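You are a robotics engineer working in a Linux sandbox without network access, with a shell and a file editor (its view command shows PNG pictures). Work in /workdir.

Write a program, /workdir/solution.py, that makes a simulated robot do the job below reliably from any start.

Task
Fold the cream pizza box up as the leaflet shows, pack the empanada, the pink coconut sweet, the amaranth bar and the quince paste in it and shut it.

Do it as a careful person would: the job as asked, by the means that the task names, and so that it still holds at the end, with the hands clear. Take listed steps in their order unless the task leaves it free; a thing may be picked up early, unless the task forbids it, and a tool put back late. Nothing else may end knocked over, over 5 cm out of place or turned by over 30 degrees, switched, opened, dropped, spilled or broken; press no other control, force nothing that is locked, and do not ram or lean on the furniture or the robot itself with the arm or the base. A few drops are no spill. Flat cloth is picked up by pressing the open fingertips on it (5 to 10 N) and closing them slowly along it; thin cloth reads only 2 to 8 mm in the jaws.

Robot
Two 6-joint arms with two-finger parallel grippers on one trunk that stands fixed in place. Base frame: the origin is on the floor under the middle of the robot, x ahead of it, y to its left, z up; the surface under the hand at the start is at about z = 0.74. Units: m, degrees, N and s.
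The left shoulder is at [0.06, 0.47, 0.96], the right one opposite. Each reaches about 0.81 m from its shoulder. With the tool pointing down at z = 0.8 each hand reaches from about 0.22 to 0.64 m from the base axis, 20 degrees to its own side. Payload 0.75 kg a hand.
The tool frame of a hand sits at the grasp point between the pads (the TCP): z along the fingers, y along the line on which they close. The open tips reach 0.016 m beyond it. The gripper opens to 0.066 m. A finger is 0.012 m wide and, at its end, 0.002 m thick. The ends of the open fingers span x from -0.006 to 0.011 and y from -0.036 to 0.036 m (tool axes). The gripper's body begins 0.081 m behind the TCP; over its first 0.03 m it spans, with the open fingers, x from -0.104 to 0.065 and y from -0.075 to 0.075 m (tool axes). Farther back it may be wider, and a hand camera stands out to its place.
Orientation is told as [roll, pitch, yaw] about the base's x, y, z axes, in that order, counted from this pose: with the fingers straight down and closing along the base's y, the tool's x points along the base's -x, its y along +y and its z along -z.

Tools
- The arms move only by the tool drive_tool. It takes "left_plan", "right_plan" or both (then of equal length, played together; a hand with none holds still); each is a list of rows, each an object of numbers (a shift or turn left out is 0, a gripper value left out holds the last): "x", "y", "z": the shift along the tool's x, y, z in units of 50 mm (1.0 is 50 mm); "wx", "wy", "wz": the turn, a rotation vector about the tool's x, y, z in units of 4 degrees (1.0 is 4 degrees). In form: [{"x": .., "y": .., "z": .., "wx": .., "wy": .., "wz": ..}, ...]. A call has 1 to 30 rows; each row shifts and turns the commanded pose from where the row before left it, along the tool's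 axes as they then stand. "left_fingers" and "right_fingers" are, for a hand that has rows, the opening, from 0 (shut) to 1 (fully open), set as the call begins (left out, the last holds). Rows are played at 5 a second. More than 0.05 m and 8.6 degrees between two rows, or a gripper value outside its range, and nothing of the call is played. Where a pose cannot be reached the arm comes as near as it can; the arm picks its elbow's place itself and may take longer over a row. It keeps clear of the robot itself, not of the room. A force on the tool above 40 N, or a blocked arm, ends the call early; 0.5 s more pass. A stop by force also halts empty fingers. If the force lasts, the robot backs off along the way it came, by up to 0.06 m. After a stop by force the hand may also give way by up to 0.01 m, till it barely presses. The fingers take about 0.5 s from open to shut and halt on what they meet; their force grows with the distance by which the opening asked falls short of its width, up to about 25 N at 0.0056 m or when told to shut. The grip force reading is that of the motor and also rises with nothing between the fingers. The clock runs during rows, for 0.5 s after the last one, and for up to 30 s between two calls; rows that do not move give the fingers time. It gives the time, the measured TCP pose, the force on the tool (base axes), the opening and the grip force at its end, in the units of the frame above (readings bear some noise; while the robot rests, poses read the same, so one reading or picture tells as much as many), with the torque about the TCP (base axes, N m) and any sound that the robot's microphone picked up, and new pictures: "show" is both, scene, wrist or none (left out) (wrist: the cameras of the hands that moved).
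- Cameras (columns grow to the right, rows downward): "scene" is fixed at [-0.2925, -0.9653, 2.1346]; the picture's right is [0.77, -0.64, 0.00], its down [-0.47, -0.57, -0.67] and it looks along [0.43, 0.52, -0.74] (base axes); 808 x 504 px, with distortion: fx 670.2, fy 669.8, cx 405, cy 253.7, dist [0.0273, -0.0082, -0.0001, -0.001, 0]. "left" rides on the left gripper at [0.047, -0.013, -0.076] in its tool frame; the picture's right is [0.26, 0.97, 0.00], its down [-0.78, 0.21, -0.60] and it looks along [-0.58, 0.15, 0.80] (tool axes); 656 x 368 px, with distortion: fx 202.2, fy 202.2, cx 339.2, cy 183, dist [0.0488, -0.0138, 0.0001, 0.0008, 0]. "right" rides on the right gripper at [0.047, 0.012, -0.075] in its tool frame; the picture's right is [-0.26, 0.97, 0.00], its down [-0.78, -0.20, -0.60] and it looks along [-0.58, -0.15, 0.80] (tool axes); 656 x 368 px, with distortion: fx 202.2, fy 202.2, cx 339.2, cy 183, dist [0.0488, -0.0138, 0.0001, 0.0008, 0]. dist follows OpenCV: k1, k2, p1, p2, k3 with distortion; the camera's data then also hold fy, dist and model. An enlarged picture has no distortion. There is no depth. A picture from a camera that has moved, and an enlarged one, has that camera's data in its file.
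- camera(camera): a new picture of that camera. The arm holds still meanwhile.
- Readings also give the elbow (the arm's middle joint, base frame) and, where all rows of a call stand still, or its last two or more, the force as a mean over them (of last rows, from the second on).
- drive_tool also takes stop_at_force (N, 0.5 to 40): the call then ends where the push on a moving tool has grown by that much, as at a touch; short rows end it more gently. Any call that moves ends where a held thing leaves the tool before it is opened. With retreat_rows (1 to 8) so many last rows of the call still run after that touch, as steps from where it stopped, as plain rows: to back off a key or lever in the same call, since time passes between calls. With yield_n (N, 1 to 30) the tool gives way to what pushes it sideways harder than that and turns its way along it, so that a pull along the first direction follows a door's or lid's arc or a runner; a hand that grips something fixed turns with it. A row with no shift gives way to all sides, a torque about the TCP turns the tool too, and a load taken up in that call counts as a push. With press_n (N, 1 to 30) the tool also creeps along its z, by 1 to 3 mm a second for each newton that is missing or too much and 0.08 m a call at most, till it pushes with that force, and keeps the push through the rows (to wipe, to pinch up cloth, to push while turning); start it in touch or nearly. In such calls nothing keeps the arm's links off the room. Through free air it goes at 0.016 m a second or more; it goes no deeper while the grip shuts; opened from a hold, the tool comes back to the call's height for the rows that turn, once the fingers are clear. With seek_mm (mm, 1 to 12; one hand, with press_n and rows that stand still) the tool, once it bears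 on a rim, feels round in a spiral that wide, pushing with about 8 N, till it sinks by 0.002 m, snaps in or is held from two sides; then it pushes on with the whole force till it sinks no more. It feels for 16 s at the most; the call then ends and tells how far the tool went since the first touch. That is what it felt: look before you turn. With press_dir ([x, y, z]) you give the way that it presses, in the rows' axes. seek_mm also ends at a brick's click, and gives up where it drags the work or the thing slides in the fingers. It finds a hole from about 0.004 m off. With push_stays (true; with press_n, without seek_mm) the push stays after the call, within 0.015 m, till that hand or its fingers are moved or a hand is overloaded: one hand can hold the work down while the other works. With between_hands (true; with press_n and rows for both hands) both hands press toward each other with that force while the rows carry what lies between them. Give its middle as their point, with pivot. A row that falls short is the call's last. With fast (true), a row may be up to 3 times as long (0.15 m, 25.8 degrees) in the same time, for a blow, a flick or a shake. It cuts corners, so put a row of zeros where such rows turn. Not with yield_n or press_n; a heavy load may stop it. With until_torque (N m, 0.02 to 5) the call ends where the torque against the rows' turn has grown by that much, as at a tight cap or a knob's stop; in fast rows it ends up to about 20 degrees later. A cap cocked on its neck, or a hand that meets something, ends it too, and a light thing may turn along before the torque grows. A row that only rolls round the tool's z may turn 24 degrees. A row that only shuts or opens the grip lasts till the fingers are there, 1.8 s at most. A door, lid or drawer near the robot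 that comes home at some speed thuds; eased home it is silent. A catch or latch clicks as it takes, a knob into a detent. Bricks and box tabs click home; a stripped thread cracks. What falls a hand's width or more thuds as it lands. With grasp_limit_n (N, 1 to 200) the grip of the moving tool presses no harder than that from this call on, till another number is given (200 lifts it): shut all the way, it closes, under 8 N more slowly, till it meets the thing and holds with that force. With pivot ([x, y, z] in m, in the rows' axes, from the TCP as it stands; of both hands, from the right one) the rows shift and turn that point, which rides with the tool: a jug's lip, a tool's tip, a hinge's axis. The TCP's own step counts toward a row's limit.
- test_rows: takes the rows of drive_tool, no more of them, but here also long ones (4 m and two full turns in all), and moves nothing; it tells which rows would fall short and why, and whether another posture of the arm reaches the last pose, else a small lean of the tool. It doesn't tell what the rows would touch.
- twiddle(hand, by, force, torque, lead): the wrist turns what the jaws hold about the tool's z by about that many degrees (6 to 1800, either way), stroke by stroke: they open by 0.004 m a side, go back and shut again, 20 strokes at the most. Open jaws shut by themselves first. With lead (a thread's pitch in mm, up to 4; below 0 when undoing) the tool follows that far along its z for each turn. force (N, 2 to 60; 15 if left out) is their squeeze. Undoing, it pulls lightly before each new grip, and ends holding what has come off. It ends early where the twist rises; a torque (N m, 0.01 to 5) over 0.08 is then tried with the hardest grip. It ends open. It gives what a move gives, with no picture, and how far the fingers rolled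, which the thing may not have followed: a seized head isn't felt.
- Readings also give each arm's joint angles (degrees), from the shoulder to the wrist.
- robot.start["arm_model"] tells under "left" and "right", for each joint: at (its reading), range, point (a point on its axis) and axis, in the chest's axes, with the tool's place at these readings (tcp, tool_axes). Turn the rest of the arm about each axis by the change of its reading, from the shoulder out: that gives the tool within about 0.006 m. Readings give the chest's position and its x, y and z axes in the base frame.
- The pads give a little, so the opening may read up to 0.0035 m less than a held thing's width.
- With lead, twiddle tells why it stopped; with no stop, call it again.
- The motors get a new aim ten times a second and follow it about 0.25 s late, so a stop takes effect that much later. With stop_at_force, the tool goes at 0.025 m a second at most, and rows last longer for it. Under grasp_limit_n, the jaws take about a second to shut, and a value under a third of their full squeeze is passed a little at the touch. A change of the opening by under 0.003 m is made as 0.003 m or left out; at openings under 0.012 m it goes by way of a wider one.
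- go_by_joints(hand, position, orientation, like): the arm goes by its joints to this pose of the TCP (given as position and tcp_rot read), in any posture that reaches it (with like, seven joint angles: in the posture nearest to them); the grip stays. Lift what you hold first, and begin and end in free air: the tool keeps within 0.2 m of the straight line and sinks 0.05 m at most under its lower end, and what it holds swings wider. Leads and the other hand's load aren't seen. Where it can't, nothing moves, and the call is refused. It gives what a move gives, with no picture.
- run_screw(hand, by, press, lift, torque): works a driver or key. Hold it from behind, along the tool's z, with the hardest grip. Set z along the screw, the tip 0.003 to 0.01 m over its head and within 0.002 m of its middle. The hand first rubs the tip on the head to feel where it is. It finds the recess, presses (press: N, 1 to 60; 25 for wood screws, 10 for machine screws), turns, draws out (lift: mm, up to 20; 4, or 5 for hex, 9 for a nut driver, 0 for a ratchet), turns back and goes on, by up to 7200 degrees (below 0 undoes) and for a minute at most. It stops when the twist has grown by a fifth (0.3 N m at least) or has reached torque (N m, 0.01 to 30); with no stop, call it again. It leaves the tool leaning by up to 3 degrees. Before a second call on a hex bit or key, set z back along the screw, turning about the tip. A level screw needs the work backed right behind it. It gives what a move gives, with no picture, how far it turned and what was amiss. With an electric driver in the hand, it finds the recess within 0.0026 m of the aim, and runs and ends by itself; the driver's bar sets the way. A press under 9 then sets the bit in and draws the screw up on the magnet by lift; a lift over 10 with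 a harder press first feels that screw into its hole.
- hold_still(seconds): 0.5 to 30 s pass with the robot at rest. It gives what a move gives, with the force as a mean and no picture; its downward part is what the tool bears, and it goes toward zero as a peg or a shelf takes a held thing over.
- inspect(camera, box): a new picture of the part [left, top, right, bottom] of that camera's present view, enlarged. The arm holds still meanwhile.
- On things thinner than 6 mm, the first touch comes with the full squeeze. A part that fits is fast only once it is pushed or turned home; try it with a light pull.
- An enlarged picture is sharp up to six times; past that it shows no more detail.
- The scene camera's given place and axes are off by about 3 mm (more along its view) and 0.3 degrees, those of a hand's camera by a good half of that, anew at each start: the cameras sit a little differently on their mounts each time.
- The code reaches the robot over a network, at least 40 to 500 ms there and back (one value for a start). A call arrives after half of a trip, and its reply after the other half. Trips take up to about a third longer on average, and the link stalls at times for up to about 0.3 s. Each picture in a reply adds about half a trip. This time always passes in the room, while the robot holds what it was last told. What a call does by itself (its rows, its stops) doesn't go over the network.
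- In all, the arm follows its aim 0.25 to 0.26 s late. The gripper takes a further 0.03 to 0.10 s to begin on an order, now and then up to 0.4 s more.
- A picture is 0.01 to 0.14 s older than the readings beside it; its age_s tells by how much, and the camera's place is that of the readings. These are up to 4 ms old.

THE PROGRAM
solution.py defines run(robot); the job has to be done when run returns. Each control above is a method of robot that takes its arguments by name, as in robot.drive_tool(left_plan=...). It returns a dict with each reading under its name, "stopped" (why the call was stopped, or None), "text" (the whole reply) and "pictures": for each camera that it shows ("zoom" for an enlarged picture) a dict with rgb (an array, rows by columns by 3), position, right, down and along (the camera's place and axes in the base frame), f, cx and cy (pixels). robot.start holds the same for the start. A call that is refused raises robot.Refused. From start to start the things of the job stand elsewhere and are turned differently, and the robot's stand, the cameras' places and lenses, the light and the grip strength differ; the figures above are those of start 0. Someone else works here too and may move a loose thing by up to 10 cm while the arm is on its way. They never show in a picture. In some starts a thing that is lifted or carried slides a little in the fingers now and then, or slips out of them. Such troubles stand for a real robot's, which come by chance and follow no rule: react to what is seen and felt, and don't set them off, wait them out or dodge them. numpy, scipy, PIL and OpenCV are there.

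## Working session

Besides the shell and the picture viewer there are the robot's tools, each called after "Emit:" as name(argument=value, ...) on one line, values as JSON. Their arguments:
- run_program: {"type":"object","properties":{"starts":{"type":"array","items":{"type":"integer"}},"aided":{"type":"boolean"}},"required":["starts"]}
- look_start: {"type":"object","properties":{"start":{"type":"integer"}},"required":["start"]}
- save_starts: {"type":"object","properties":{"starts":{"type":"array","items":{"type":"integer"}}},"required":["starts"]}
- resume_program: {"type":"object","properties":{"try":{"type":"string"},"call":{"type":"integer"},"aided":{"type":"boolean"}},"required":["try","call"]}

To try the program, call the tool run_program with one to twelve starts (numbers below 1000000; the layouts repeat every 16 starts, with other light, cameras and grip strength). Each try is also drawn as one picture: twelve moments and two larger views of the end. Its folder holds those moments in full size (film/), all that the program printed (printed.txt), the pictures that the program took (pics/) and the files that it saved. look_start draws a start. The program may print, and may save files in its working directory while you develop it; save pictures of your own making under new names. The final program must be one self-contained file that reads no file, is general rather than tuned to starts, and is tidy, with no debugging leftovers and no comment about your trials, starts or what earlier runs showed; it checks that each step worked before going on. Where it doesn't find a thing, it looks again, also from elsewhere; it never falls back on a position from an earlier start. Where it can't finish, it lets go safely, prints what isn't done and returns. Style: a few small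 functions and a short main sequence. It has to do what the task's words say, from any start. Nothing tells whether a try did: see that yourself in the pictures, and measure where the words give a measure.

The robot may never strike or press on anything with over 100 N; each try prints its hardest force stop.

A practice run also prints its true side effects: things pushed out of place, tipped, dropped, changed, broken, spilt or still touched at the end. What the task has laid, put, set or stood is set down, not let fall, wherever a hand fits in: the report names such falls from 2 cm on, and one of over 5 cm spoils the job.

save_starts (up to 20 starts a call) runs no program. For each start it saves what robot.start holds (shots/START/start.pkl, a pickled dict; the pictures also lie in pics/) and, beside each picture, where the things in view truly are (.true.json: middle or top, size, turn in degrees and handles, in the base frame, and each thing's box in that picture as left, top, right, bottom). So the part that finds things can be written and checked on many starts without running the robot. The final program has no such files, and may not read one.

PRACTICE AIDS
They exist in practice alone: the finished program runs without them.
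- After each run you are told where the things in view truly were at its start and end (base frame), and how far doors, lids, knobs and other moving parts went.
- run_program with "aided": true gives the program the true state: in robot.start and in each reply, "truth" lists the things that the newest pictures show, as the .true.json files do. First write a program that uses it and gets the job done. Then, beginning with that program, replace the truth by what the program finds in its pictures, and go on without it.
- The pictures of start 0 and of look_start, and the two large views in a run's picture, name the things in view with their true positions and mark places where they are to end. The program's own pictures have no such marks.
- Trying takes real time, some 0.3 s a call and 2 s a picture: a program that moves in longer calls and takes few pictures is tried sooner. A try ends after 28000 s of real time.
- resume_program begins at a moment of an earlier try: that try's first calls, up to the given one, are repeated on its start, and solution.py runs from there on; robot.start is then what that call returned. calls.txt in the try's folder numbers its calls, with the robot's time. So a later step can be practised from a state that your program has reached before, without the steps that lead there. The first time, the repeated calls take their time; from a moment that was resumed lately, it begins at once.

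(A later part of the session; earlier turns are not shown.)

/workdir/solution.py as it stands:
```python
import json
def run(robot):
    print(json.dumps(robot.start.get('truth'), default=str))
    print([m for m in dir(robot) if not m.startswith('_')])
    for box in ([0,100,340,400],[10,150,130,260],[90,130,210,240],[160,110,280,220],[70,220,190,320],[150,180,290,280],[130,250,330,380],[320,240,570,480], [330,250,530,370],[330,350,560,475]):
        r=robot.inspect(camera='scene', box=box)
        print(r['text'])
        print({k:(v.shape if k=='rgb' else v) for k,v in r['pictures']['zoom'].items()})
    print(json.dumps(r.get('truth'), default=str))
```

View /workdir/tmp/a.png

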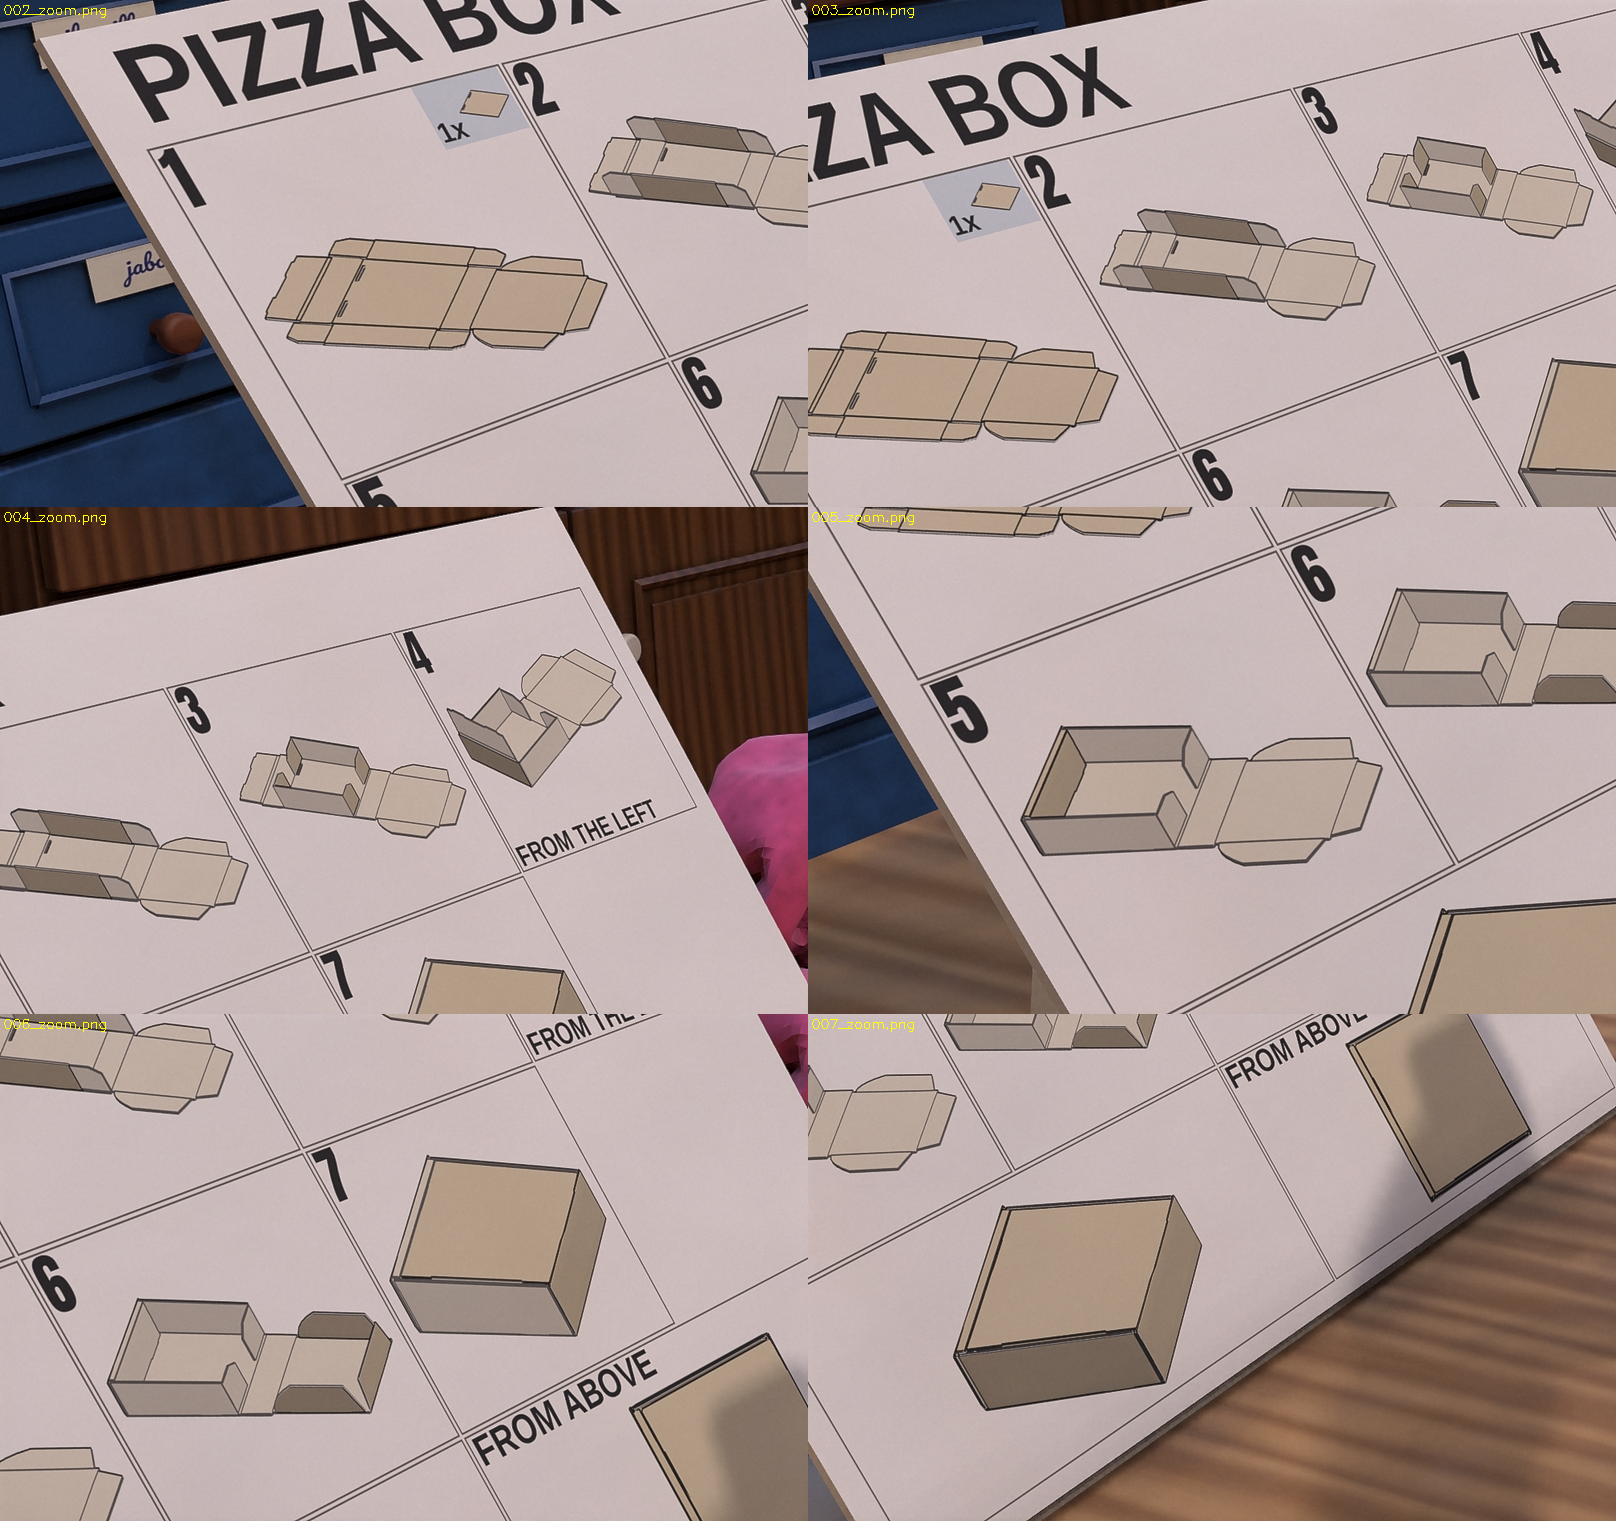

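View /workdir/tmp/b.png

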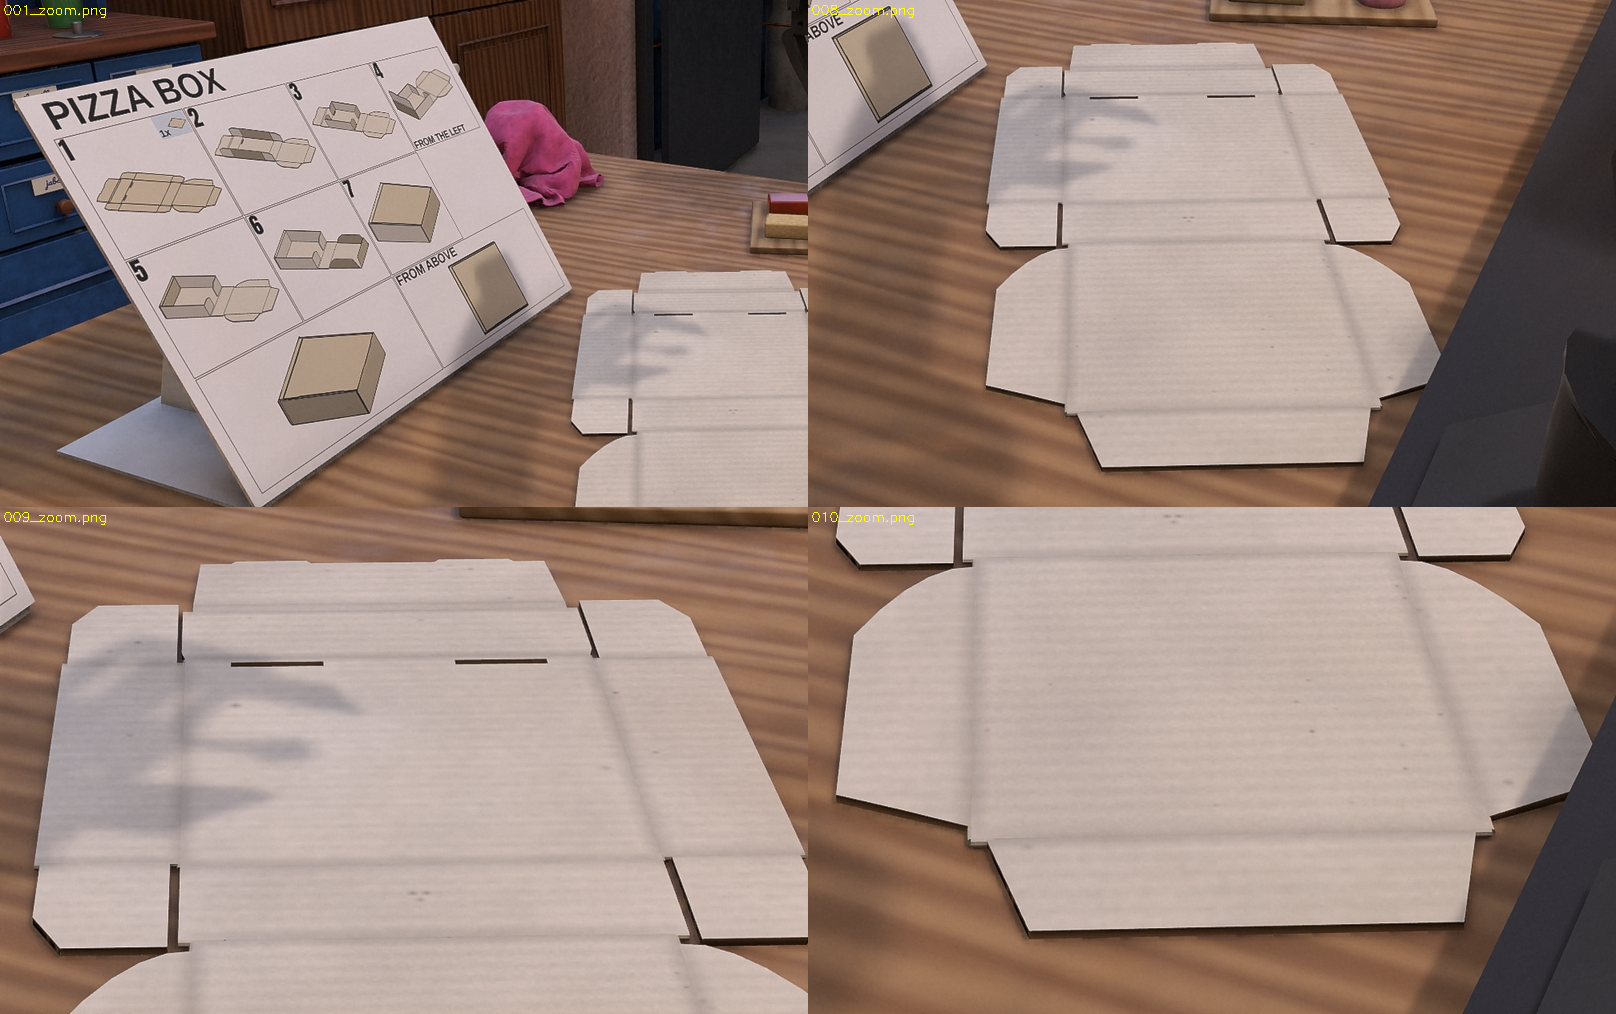

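```bash
cd /workdir; cat > geo.py <<'EOF'
import pickle, json, numpy as np, collections
acc=collections.defaultdict(lambda: collections.defaultdict(list))
for s in range(16):
    T={}
    for c in ['scene','left','right']:
        for t in json.load(open(f'shots/{s}/pics/000_{c}.true.json'))['things']:
            T[t['name']]=t
    b=T['cream pizza box']; c=np.array(b['centre']); 
    # finer yaw from pivots
    a=np.radians(b['yaw'])
    if 'cream pizza box left side' in T and 'cream pizza box right side' in T:
        pass
    R=np.array([[np.cos(a),-np.sin(a),0],[np.sin(a),np.cos(a),0],[0,0,1]])
    for n,t in T.items():
        if 'pizza' in n:
            for k in ['centre','pivot','top']:
                if k in t: acc[n][k].append(R.T@(np.array(t[k])-c))
            if 'axis' in t: acc[n]['axis'].append(R.T@np.array(t['axis'])/1000)
            if 'handles' in t: acc[n]['h'].append(R.T@(np.array(t['handles'][0])-c))
            if 'shut_open' in t: acc[n]['so'].append(np.array(t['shut_open'])/1000)
        elif s==0: print(n)
for n in acc:
    print(n, len(list(acc[n].values())[0]), {k:np.round(np.mean(v,0)*1000,1).tolist() for k,v in acc[n].items()})
EOF
python3 geo.py; python3 - <<'EOF'
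import pickle
for s in range(16):
    d=pickle.load(open(f'/workdir/shots/{s}/start.pkl','rb'))
    print(s, d['left_tcp_rot'], d['right_tcp_rot'], d['arm_model']['left']['point'][1], d['arm_model']['right']['point'][1], d['chest position'], d['pictures']['scene']['f'], d['pictures']['left']['f'],d['pictures']['right']['f'],d['pictures']['left']['cx'], d['pictures']['left']['dist'], d['left_grip_width'])
EOF
```

```text
empanada
pink coconut sweet
amaranth bar
quince paste
sweets board
cream pizza box 16 {'centre': [0.0, 0.0, 0.0]}
cream pizza box inside 16 {'top': [0.1, 1.8, 2.0]}
cream pizza box left front ear 16 {'centre': [-105.9, -112.5, 0.0], 'pivot': [-106.7, -83.1, 0.0], 'axis': [-1.0, 0.0, 0.0], 'h': [-96.2, -135.3, 0.0], 'so': [90.0, 0.0]}
cream pizza box left side 16 {'centre': [-106.1, 0.1, 0.0], 'pivot': [-81.5, 0.0, 0.0], 'axis': [0.0, 1.0, 0.0], 'so': [90.0, 0.0]}
cream pizza box front wall 16 {'centre': [0.1, -111.2, 0.0], 'pivot': [-0.0, -86.5, 0.0], 'axis': [-1.0, 0.0, 0.0], 'so': [90.0, 0.0]}
cream pizza box wall top 16 {'centre': [-0.1, -139.1, 0.0], 'pivot': [-0.0, -135.6, 0.0], 'axis': [-1.0, 0.0, 0.0], 'so': [90.0, 0.0]}
cream pizza box inner wall 14 {'centre': [0.0, -166.6, 0.0], 'pivot': [0.1, -142.4, 0.0], 'axis': [-1.0, -0.0, 0.0], 'h': [0.2, -182.6, 0.0], 'so': [90.0, 0.0]}
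cream pizza box left back ear 15 {'centre': [-105.8, 110.8, 0.0], 'pivot': [-106.9, 83.2, 0.0], 'axis': [1.0, -0.0, 0.0], 'h': [-96.0, 131.8, 0.0], 'so': [90.0, 0.0]}
cream pizza box right front ear 9 {'centre': [106.0, -112.4, 0.0], 'pivot': [106.7, -83.2, 0.0], 'axis': [-1.0, 0.0, 0.0], 'h': [101.8, -135.0, 0.0], 'so': [90.0, 0.0]}
cream pizza box back wall 15 {'centre': [0.0, 111.3, 0.0], 'pivot': [-0.1, 86.8, 0.0], 'axis': [1.0, -0.0, 0.0], 'so': [90.0, 0.0]}
cream pizza box right side 13 {'centre': [106.2, 0.1, 0.0], 'pivot': [81.5, -0.0, 0.0], 'axis': [-0.0, -1.0, 0.0], 'so': [90.0, 0.0]}
cream pizza box left lid wing 7 {'centre': [-96.2, 220.6, 0.0], 'pivot': [-77.2, 217.2, 0.0], 'axis': [0.0, 1.0, 0.0], 'h': [-110.1, 231.5, 0.0], 'so': [90.0, 0.0]}
cream pizza box right back ear 1 {'centre': [105.9, 110.5, 0.0], 'pivot': [107.0, 83.6, 0.0], 'axis': [1.0, -0.0, 0.0], 'h': [101.9, 132.2, 0.0], 'so': [90.0, 0.0]}
cream pizza box lid 3 {'centre': [0.7, 217.4, 0.0], 'pivot': [0.4, 135.6, 0.0], 'axis': [1.0, -0.0, 0.0], 'so': [90.0, 0.0]}
0 [0.8, 0.3, -0.2] [0.0, 0.4, 0.1] [0.06, 0.47, 0.0] [0.06, -0.47, 0.0] [0.0, -0.0, 0.96] 670.2 202.2 202.2 339.2 [ 0.0488 -0.0138  0.0001  0.0008  0.    ] 0.066
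1 [0.7, 0.5, -0.1] [-0.3, 0.4, 0.1] [0.06, 0.47, 0.0] [0.06, -0.47, 0.0] [-0.0, 0.0001, 0.96] 670.2 202.2 202.2 339.2 [ 0.0488 -0.0138  0.0001  0.0008  0.    ] 0.066
2 [0.7, 0.5, -0.1] [-0.2, 0.5, 0.1] [0.06, 0.47, 0.0] [0.06, -0.47, 0.0] [-0.0, -0.0002, 0.9599] 670.2 202.2 202.2 339.2 [ 0.0488 -0.0138  0.0001  0.0008  0.    ] 0.066
3 [0.7, 0.4, -0.1] [-0.1, 0.5, 0.0] [0.06, 0.47, 0.0] [0.06, -0.47, 0.0] [-0.0, 0.0001, 0.9601] 613.4 202.2 202.2 339.2 [ 0.0488 -0.0138  0.0001  0.0008  0.    ] 0.066
4 [0.7, 0.3, 0.0] [-0.2, 0.5, 0.1] [0.06, 0.47, 0.0] [0.06, -0.47, 0.0] [-0.0001, 0.0001, 0.9602] 480.9 202.2 202.2 339.2 [ 0.0488 -0.0138  0.0001  0.0008  0.    ] 0.066
5 [0.8, 0.4, 0.0] [-0.3, 0.4, 0.1] [0.06, 0.47, 0.0] [0.06, -0.47, 0.0] [-0.0001, -0.0001, 0.96] 538.1 202.2 202.2 339.2 [ 0.0488 -0.0138  0.0001  0.0008  0.    ] 0.0661
6 [0.7, 0.4, -0.1] [-0.3, 0.4, 0.0] [0.06, 0.47, 0.0] [0.06, -0.47, 0.0] [-0.0002, -0.0001, 0.96] 670.2 202.2 202.2 339.2 [ 0.0488 -0.0138  0.0001  0.0008  0.    ] 0.066
7 [0.7, 0.5, -0.2] [-0.2, 0.4, 0.0] [0.06, 0.47, 0.0] [0.06, -0.47, 0.0] [-0.0002, -0.0001, 0.9599] 642.4 202.2 202.2 339.2 [ 0.0488 -0.0138  0.0001  0.0008  0.    ] 0.066
8 [0.6, 0.5, 0.0] [-0.2, 0.4, 0.1] [0.06, 0.47, 0.0] [0.06, -0.47, 0.0] [0.0001, -0.0001, 0.9598] 670.2 202.2 202.2 339.2 [ 0.0488 -0.0138  0.0001  0.0008  0.    ] 0.0661
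9 [0.8, 0.5, -0.1] [-0.1, 0.5, 0.1] [0.06, 0.47, 0.0] [0.06, -0.47, 0.0] [-0.0, 0.0001, 0.96] 670.2 202.2 202.2 339.2 [ 0.0488 -0.0138  0.0001  0.0008  0.    ] 0.066
10 [0.6, 0.4, -0.1] [-0.4, 0.4, 0.1] [0.06, 0.47, 0.0] [0.06, -0.47, 0.0] [-0.0, -0.0, 0.9599] 509.8 202.2 202.2 339.2 [ 0.0488 -0.0138  0.0001  0.0008  0.    ] 0.066
11 [0.8, 0.3, -0.1] [-0.3, 0.4, 0.2] [0.06, 0.47, 0.0] [0.06, -0.47, 0.0] [-0.0001, -0.0, 0.96] 609.2 202.2 202.2 339.2 [ 0.0488 -0.0138  0.0001  0.0008  0.    ] 0.066
12 [0.7, 0.5, -0.1] [-0.1, 0.5, 0.1] [0.06, 0.47, 0.0] [0.06, -0.47, 0.0] [-0.0001, -0.0, 0.9601] 635.4 202.2 202.2 339.2 [ 0.0488 -0.0138  0.0001  0.0008  0.    ] 0.066
13 [0.7, 0.4, -0.1] [-0.3, 0.4, 0.1] [0.06, 0.47, 0.0] [0.06, -0.47, 0.0] [0.0001, -0.0001, 0.96] 670.2 202.2 202.2 339.2 [ 0.0488 -0.0138  0.0001  0.0008  0.    ] 0.0659
14 [0.6, 0.4, -0.1] [-0.2, 0.6, 0.1] [0.06, 0.47, 0.0] [0.06, -0.47, 0.0] [-0.0, 0.0, 0.96] 670.2 202.2 202.2 339.2 [ 0.0488 -0.0138  0.0001  0.0008  0.    ] 0.0661
15 [1.0, 0.4, -0.1] [-0.1, 0.4, 0.0] [0.06, 0.47, 0.0] [0.06, -0.47, 0.0] [0.0001, -0.0001, 0.96] 670.2 202.2 202.2 339.2 [ 0.0488 -0.0138  0.0001  0.0008  0.    ] 0.066
```

```bash
cd /workdir; cat > rect.py <<'EOF'
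import pickle, json, numpy as np, cv2
def proj(cam,P):
    d=P-np.array(cam['position']); x=d@np.array(cam['right']); y=d@np.array(cam['down']); z=d@np.array(cam['along'])
    x=x/z;y=y/z
    if 'dist' in cam:
        k1,k2,p1,p2,k3=cam['dist']; r=x*x+y*y; g=1+k1*r+k2*r*r+k3*r**3
        x,y=x*g+2*p1*x*y+p2*(r+2*x*x), y*g+p1*(r+2*y*y)+2*p2*x*y
    return np.stack([cam['f']*x+cam['cx'],cam.get('fy',cam['f'])*y+cam['cy']],-1)
def rectify(im,cam,c,yaw,ext=(-150,150,-220,370),s=3,z=0.743):
    a=np.radians(yaw)
    u=np.arange(ext[0]*s,ext[1]*s)/s/1000; v=np.arange(ext[2]*s,ext[3]*s)/s/1000
    V,U=np.meshgrid(v,u)
    P=np.stack([c[0]+U*np.cos(a)-V*np.sin(a),c[1]+U*np.sin(a)+V*np.cos(a),np.full_like(U,z)],-1)
    p=proj(cam,P).astype(np.float32)
    return cv2.remap(im,p[...,0],p[...,1],cv2.INTER_CUBIC)
if __name__=='__main__':
    im=cv2.imread('runs/002_start3/pics/008_zoom.png'); cam=json.load(open('runs/002_start3/pics/008_zoom.json'))
    r=rectify(im,cam,[0.431,0.072],29)
    for v in range(-200,370,50):
        cv2.line(r,((v+220)*3,0),((v+220)*3,20),(0,255,255),1); cv2.putText(r,str(v),((v+220)*3,34),0,0.5,(0,255,255))
    for u in range(-150,150,50):
        cv2.line(r,(0,(u+150)*3),(20,(u+150)*3),(0,255,255),1); cv2.putText(r,str(u),(22,(u+150)*3),0,0.5,(0,255,255))
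    cv2.imwrite('tmp/a.png',r)
EOF
python3 rect.py
```

```text
(no output)
```

View /workdir/tmp/a.png

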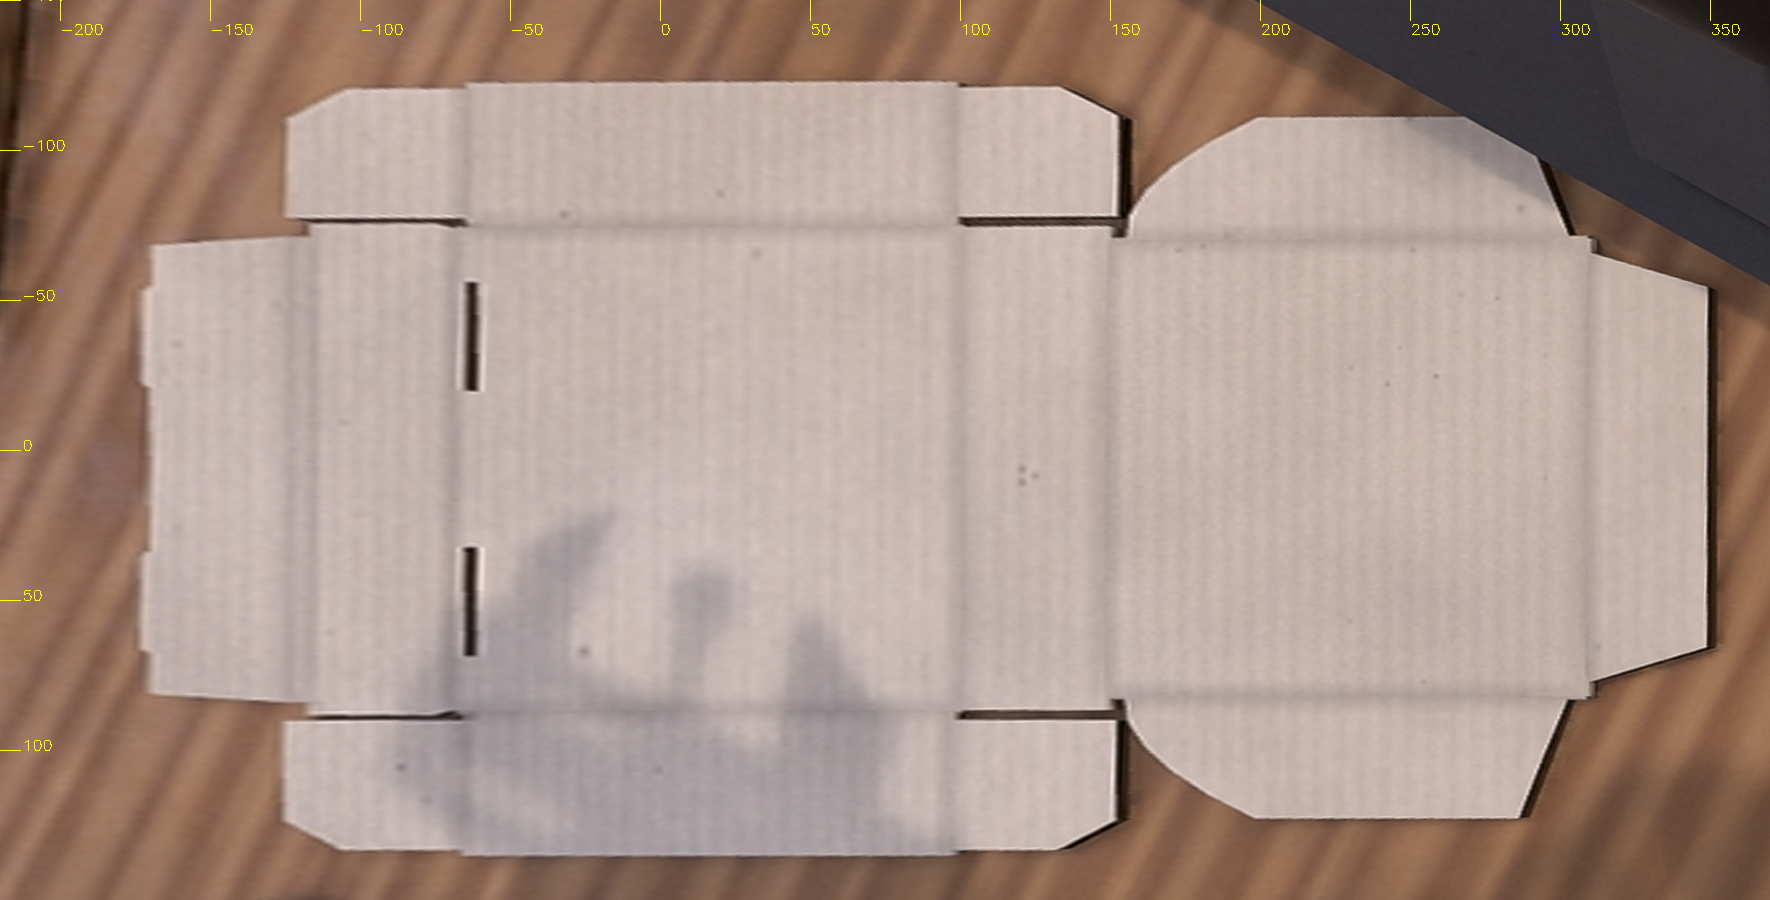

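```bash
cd /workdir; mkdir -p dev; cat > dev/lib0.py <<'EOF'
import json, pickle, time
import numpy as np
from scipy.spatial.transform import Rotation as Rot
np.set_printoptions(precision=4, suppress=True, linewidth=200)
DOWN = np.diag([-1.0, 1.0, -1.0])
def rpy(r): return Rot.from_euler('xyz', r, degrees=True).as_matrix() @ DOWN
def to_rpy(R): return Rot.from_matrix(R @ DOWN).as_euler('xyz', degrees=True)
def rows_between(p0,R0,p1,R1,step=0.03,turn=6,n=None):
    rv=Rot.from_matrix(R0.T@R1).as_rotvec()
    if n is None: n=max(1,int(np.ceil(max(np.linalg.norm(p1-p0)/step,np.degrees(np.linalg.norm(rv))/turn))))
    rows=[];R=R0
    for i in range(n):
        d=R.T@(p1-p0)/n/0.05; w=np.degrees(rv)/n/4
        rows.append(dict(x=d[0],y=d[1],z=d[2],wx=w[0],wy=w[1],wz=w[2]))
        R=R@Rot.from_rotvec(rv/n).as_matrix()
    return [{k:float(v) for k,v in r.items()} for r in rows]
EOF
cat dev/lib0.py > solution.py; cat >> solution.py <<'EOF'
def run(robot):
    log=[]
    st=robot.start
    cmd={h:[np.array(st[h+'_position']),rpy([0,0,0])] for h in ('left','right')}
    def show(r,h,tag):
        print(tag,'t',r['time'],'cmd',cmd[h][0],to_rpy(cmd[h][1]).round(1),'err',(np.array(r[h+'_position'])-cmd[h][0])*1000,r[h+'_tcp_rot'],'F',r[h+'_ft_force'],r['stopped'],'truth' in r and len(r['truth']))
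    def go(h,p,R,tag='',**kw):
        rows=rows_between(*cmd[h],np.array(p),R,step=kw.pop('step',0.03))
        t=time.time()
        r=robot.drive_tool(**{h+'_plan':rows},**kw); cmd[h]=[np.array(p),R]; show(r,h,tag+' %.2fs'%(time.time()-t))
        log.append((tag,h,np.array(p),R,r))
        return r
    for i in range(3): r=go('left',*cmd['left'],'still')
    print(r['text'])
    go('right',[0.3,-0.4,1.0],rpy([0,0,0]))
    for i in range(2):
        go('left',[0.35,0.1,0.95],rpy([0,0,0]),'a')
        go('left',*cmd['left'],'still')
        go('left',[0.35,0.3,0.95],rpy([0,0,0]),'b')
        go('left',*cmd['left'],'still')
    go('left',[0.35,0.1,0.95],rpy([0,0,0]),'a')
    for i in range(8): go('left',cmd['left'][0]+[0.001,0,0],rpy([0,0,0]),'x+')
    for i in range(8): go('left',cmd['left'][0]+[-0.001,0,0],rpy([0,0,0]),'x-')
    for i in range(8): go('left',cmd['left'][0]+[0,0,0.001],rpy([0,0,0]),'z+')
    for i in range(8): go('left',cmd['left'][0]+[0,0,-0.001],rpy([0,0,0]),'z-')
    r=go('left',[0.36,0.12,0.95],rpy([0,20,0]),'look',show='wrist')
    print(r['text'])
    r=robot.inspect(camera='left',box=[200,20,480,200]);print(r['text'])
    go('left',[0.43,0.1,0.80],rpy([0,0,0]),'above',left_fingers=0.0)
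    r=go('left',[0.43,0.1,0.74],rpy([0,0,0]),'touch',stop_at_force=3,step=0.003)
    print(r['text'])
    cmd['left']=[np.array(r['left_position']),rpy([0,0,0])]
    go('left',*cmd['left'],'still')
    for i in range(10): go('left',cmd['left'][0]+[0,0,-0.002],rpy([0,0,0]),'z-')
    r=go('left',*cmd['left'],'still',show='both')
    for i in range(15): go('left',cmd['left'][0]+[0,0,0.002],rpy([0,0,0]),'z+')
    pickle.dump(log,open('log.pkl','wb'))
EOF
```

```text
(no output)
```

Emit:
run_program(starts=[1], aided=true)

```text
start 1: the program ran to its end; ended at 74 s after 76 calls; force stops 0; side effects: none; picture: runs/003_start1/film.png
truly, at the start (base frame, m): cream pizza box middle [0.428, 0.063, 0.741], turned 1.0 degrees; empanada middle [0.444, -0.359, 0.759], turned -163.0 degrees; cream pizza box inside top [0.428, 0.065, 0.743], turned 1.0 degrees; pink coconut sweet middle [0.413, -0.279, 0.759], turned 107.0 degrees; amaranth bar middle [0.512, -0.249, 0.758], turned -167.0 degrees; quince paste middle [0.542, -0.328, 0.758], turned -159.0 degrees; cream pizza box left side middle [0.322, 0.062, 0.741], turned to 0.0 degrees (shut 90.0, open 0.0); sweets board middle [0.478, -0.303, 0.744], turned 107.0 degrees; cream pizza box left front ear middle [0.323, -0.05, 0.741], turned to -0.0 degrees (shut 90.0, open 0.0); cream pizza box front wall middle [0.429, -0.048, 0.741], turned to -0.0 degrees (shut 90.0, open 0.0); cream pizza box wall top middle [0.429, -0.076, 0.741], turned to -0.0 degrees (shut 90.0, open 0.0); cream pizza box left back ear middle [0.321, 0.173, 0.741], turned to 0.0 degrees (shut 90.0, open 0.0); cream pizza box back wall middle [0.427, 0.175, 0.741], turned to -0.0 degrees (shut 90.0, open 0.0);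 cream pizza box inner wall middle [0.43, -0.103, 0.741], turned to 0.0 degrees (shut 90.0, open 0.0); cream pizza box right side middle [0.534, 0.065, 0.741], turned to 0.0 degrees (shut 90.0, open 0.0); cream pizza box right front ear middle [0.535, -0.048, 0.741], turned to -0.0 degrees (shut 90.0, open 0.0)
truly, at the end (base frame, m): cream pizza box middle [0.428, 0.063, 0.741], turned 1.0 degrees; empanada middle [0.444, -0.359, 0.759], turned -163.0 degrees; cream pizza box inside top [0.428, 0.065, 0.743], turned 1.0 degrees; pink coconut sweet middle [0.413, -0.279, 0.759], turned 107.0 degrees; amaranth bar middle [0.512, -0.249, 0.758], turned -167.0 degrees; quince paste middle [0.542, -0.328, 0.758], turned -159.0 degrees; cream pizza box back wall middle [0.427, 0.175, 0.741], turned to -0.0 degrees (shut 90.0, open 0.0); cream pizza box left side middle [0.322, 0.062, 0.741], turned to 0.0 degrees (shut 90.0, open 0.0); cream pizza box right side middle [0.534, 0.065, 0.741], turned to 0.0 degrees (shut 90.0, open 0.0); cream pizza box left back ear middle [0.321, 0.173, 0.741], turned to 0.0 degrees (shut 90.0, open 0.0); cream pizza box right back ear middle [0.533, 0.175, 0.741], turned to 0.0 degrees (shut 90.0, open 0.0); cream pizza box front wall middle [0.429, -0.048, 0.741], turned to -0.0 degrees (shut 90.0, open 0.0); cream pizza box lid middle [0.426, 0.281, 0.741], turned to 0.0 degrees (shut 90.0, open 0.0); cream pizza box wall top middle [0.429, -0.076, 0.741], turned to -0.0 degrees (shut 90.0, open 0.0); cream pizza box left front ear middle [0.323, -0.05, 0.741], turned to -0.0 degrees (shut 90.0, open 0.0); cream pizza box right front ear middle [0.535, -0.048, 0.741], turned to -0.0 degrees (shut 90.0, open 0.0)
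truly, parts that move: cream pizza box left side turns from 90 (shut) to 0 (open) degrees: 0 at the start, 0 to 0 on the way, 0 at the end; cream pizza box left front ear turns from 90 (shut) to 0 (open) degrees: -0 at the start, -0 to -0 on the way, -0 at the end; cream pizza box front wall turns from 90 (shut) to 0 (open) degrees: -0 at the start, -0 to -0 on the way, -0 at the end; cream pizza box wall top turns from 90 (shut) to 0 (open) degrees: -0 at the start, -0 to -0 on the way, -0 at the end; cream pizza box left back ear turns from 90 (shut) to 0 (open) degrees: 0 at the start, 0 to 0 on the way, 0 at the end; cream pizza box back wall turns from 90 (shut) to 0 (open) degrees: -0 at the start, -0 to -0 on the way, -0 at the end; cream pizza box inner wall turns from 90 (shut) to 0 (open) degrees: 0 at the start, 0 to 0 on the way, 0 at the end; cream pizza box right side turns from 90 (shut) to 0 (open) degrees: 0 at the start, 0 to 0 on the way, 0 at the end
.1035 0.7919] [0. 0. 0.] err [ 1.  -2.3 10.8] [0.2, 0.6, -0.1] F [-3.9, 4.8, 3.0] None 16
z- 0.71s t 57.1 cmd [0.428  0.1035 0.7899] [0. 0. 0.] err [ 1.2 -2.5 11.3] [0.1, 0.6, -0.1] F [-3.3, 4.5, 3.8] None 16
z- 0.70s t 58.0 cmd [0.428  0.1035 0.7879] [0. 0. 0.] err [ 2.1 -3.4 11.5] [-0.1, 0.4, -0.1] F [1.6, -0.7, 4.0] None 16
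z- 0.65s t 58.8 cmd [0.428  0.1035 0.7859] [0. 0. 0.] err [ 2.3 -3.7 12.5] [-0.2, 0.3, -0.1] F [3.8, -3.4, 4.4] None 16
z- 0.62s t 59.7 cmd [0.428  0.1035 0.7839] [0. 0. 0.] err [ 2.1 -3.6 12.4] [-0.1, 0.3, -0.1] F [0.9, 0.2, 4.2] None 16
still 1.96s t 60.6 cmd [0.428  0.1035 0.7839] [0. 0. 0.] err [ 2.  -3.6 12.1] [-0.1, 0.3, -0.1] F [0.8, 0.3, 3.2] None 16
z+ 0.67s t 61.6 cmd [0.428  0.1035 0.7859] [0. 0. 0.] err [ 1.7 -3.4  9.7] [-0.1, 0.4, -0.1] F [2.1, -2.1, 3.3] None 16
z+ 0.57s t 62.5 cmd [0.428  0.1035 0.7879] [0. 0. 0.] err [ 1.4 -3.1  7.6] [0.0, 0.4, -0.1] F [-7.5, 6.7, 2.1] None 16
z+ 0.52s t 63.4 cmd [0.428  0.1035 0.7899] [0. 0. 0.] err [ 1.1 -2.9  5.7] [0.1, 0.6, -0.1] F [-3.8, 4.6, -0.1] None 16
z+ 0.54s t 64.3 cmd [0.428  0.1035 0.7919] [0. 0. 0.] err [ 0.2 -2.1  3.6] [0.4, 0.8, -0.1] F [-8.3, 8.5, -0.4] None 16
z+ 0.54s t 65.2 cmd [0.428  0.1035 0.7939] [0. 0. 0.] err [-0.2 -1.7  1.8] [0.5, 1.0, -0.1] F [-5.5, 5.4, -1.9] None 16
z+ 0.52s t 66.1 cmd [0.428  0.1035 0.7959] [0. 0. 0.] err [-0.5 -1.   0. ] [0.6, 1.1, -0.1] F [-1.6, 1.2, -1.6] None 16
z+ 0.82s t 67.0 cmd [0.428  0.1035 0.7979] [0. 0. 0.] err [-1.3 -0.4 -1.9] [0.8, 1.3, -0.1] F [-4.0, 4.8, -3.5] None 16
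z+ 0.53s t 67.8 cmd [0.428  0.1035 0.7999] [0. 0. 0.] err [-1.7 -0.1 -3.7] [0.9, 1.4, -0.1] F [-4.8, 5.6, -1.9] None 16
z+ 0.54s t 68.7 cmd [0.428  0.1035 0.8019] [0. 0. 0.] err [-2.1  0.4 -5.2] [1.2, 1.6, -0.1] F [-5.4, 6.4, -3.5] None 16
z+ 0.54s t 69.6 cmd [0.428  0.1035 0.8039] [0. 0. 0.] err [-2.1  0.3 -6.7] [1.2, 1.6, -0.1] F [-0.5, 2.0, -3.8] None 16
z+ 0.56s t 70.4 cmd [0.428  0.1035 0.8059] [0. 0. 0.] err [-2.5  0.5 -8.4] [1.3, 1.7, -0.1] F [-0.6, 1.4, -4.9] None 16
z+ 0.53s t 71.3 cmd [0.428  0.1035 0.8079] [0. 0. 0.] err [ -3.    0.9 -10. ] [1.4, 1.8, -0.1] F [2.2, -1.7, -5.5] None 16
z+ 0.82s t 72.2 cmd [0.428  0.1035 0.8099] [0. 0. 0.] err [ -4.    1.9 -11.5] [1.7, 2.1, -0.1] F [-3.0, 2.3, -6.2] None 16
z+ 0.52s t 73.0 cmd [0.428  0.1035 0.8119] [0. 0. 0.] err [ -4.4   2.1 -12.8] [1.8, 2.2, -0.1] F [-2.3, 2.2, -6.3] None 16
z+ 0.55s t 73.9 cmd [0.428  0.1035 0.8139] [0. 0. 0.] err [ -4.2   2.1 -13.6] [1.8, 2.3, -0.1] F [0.3, 0.3, -7.2] None 16
```

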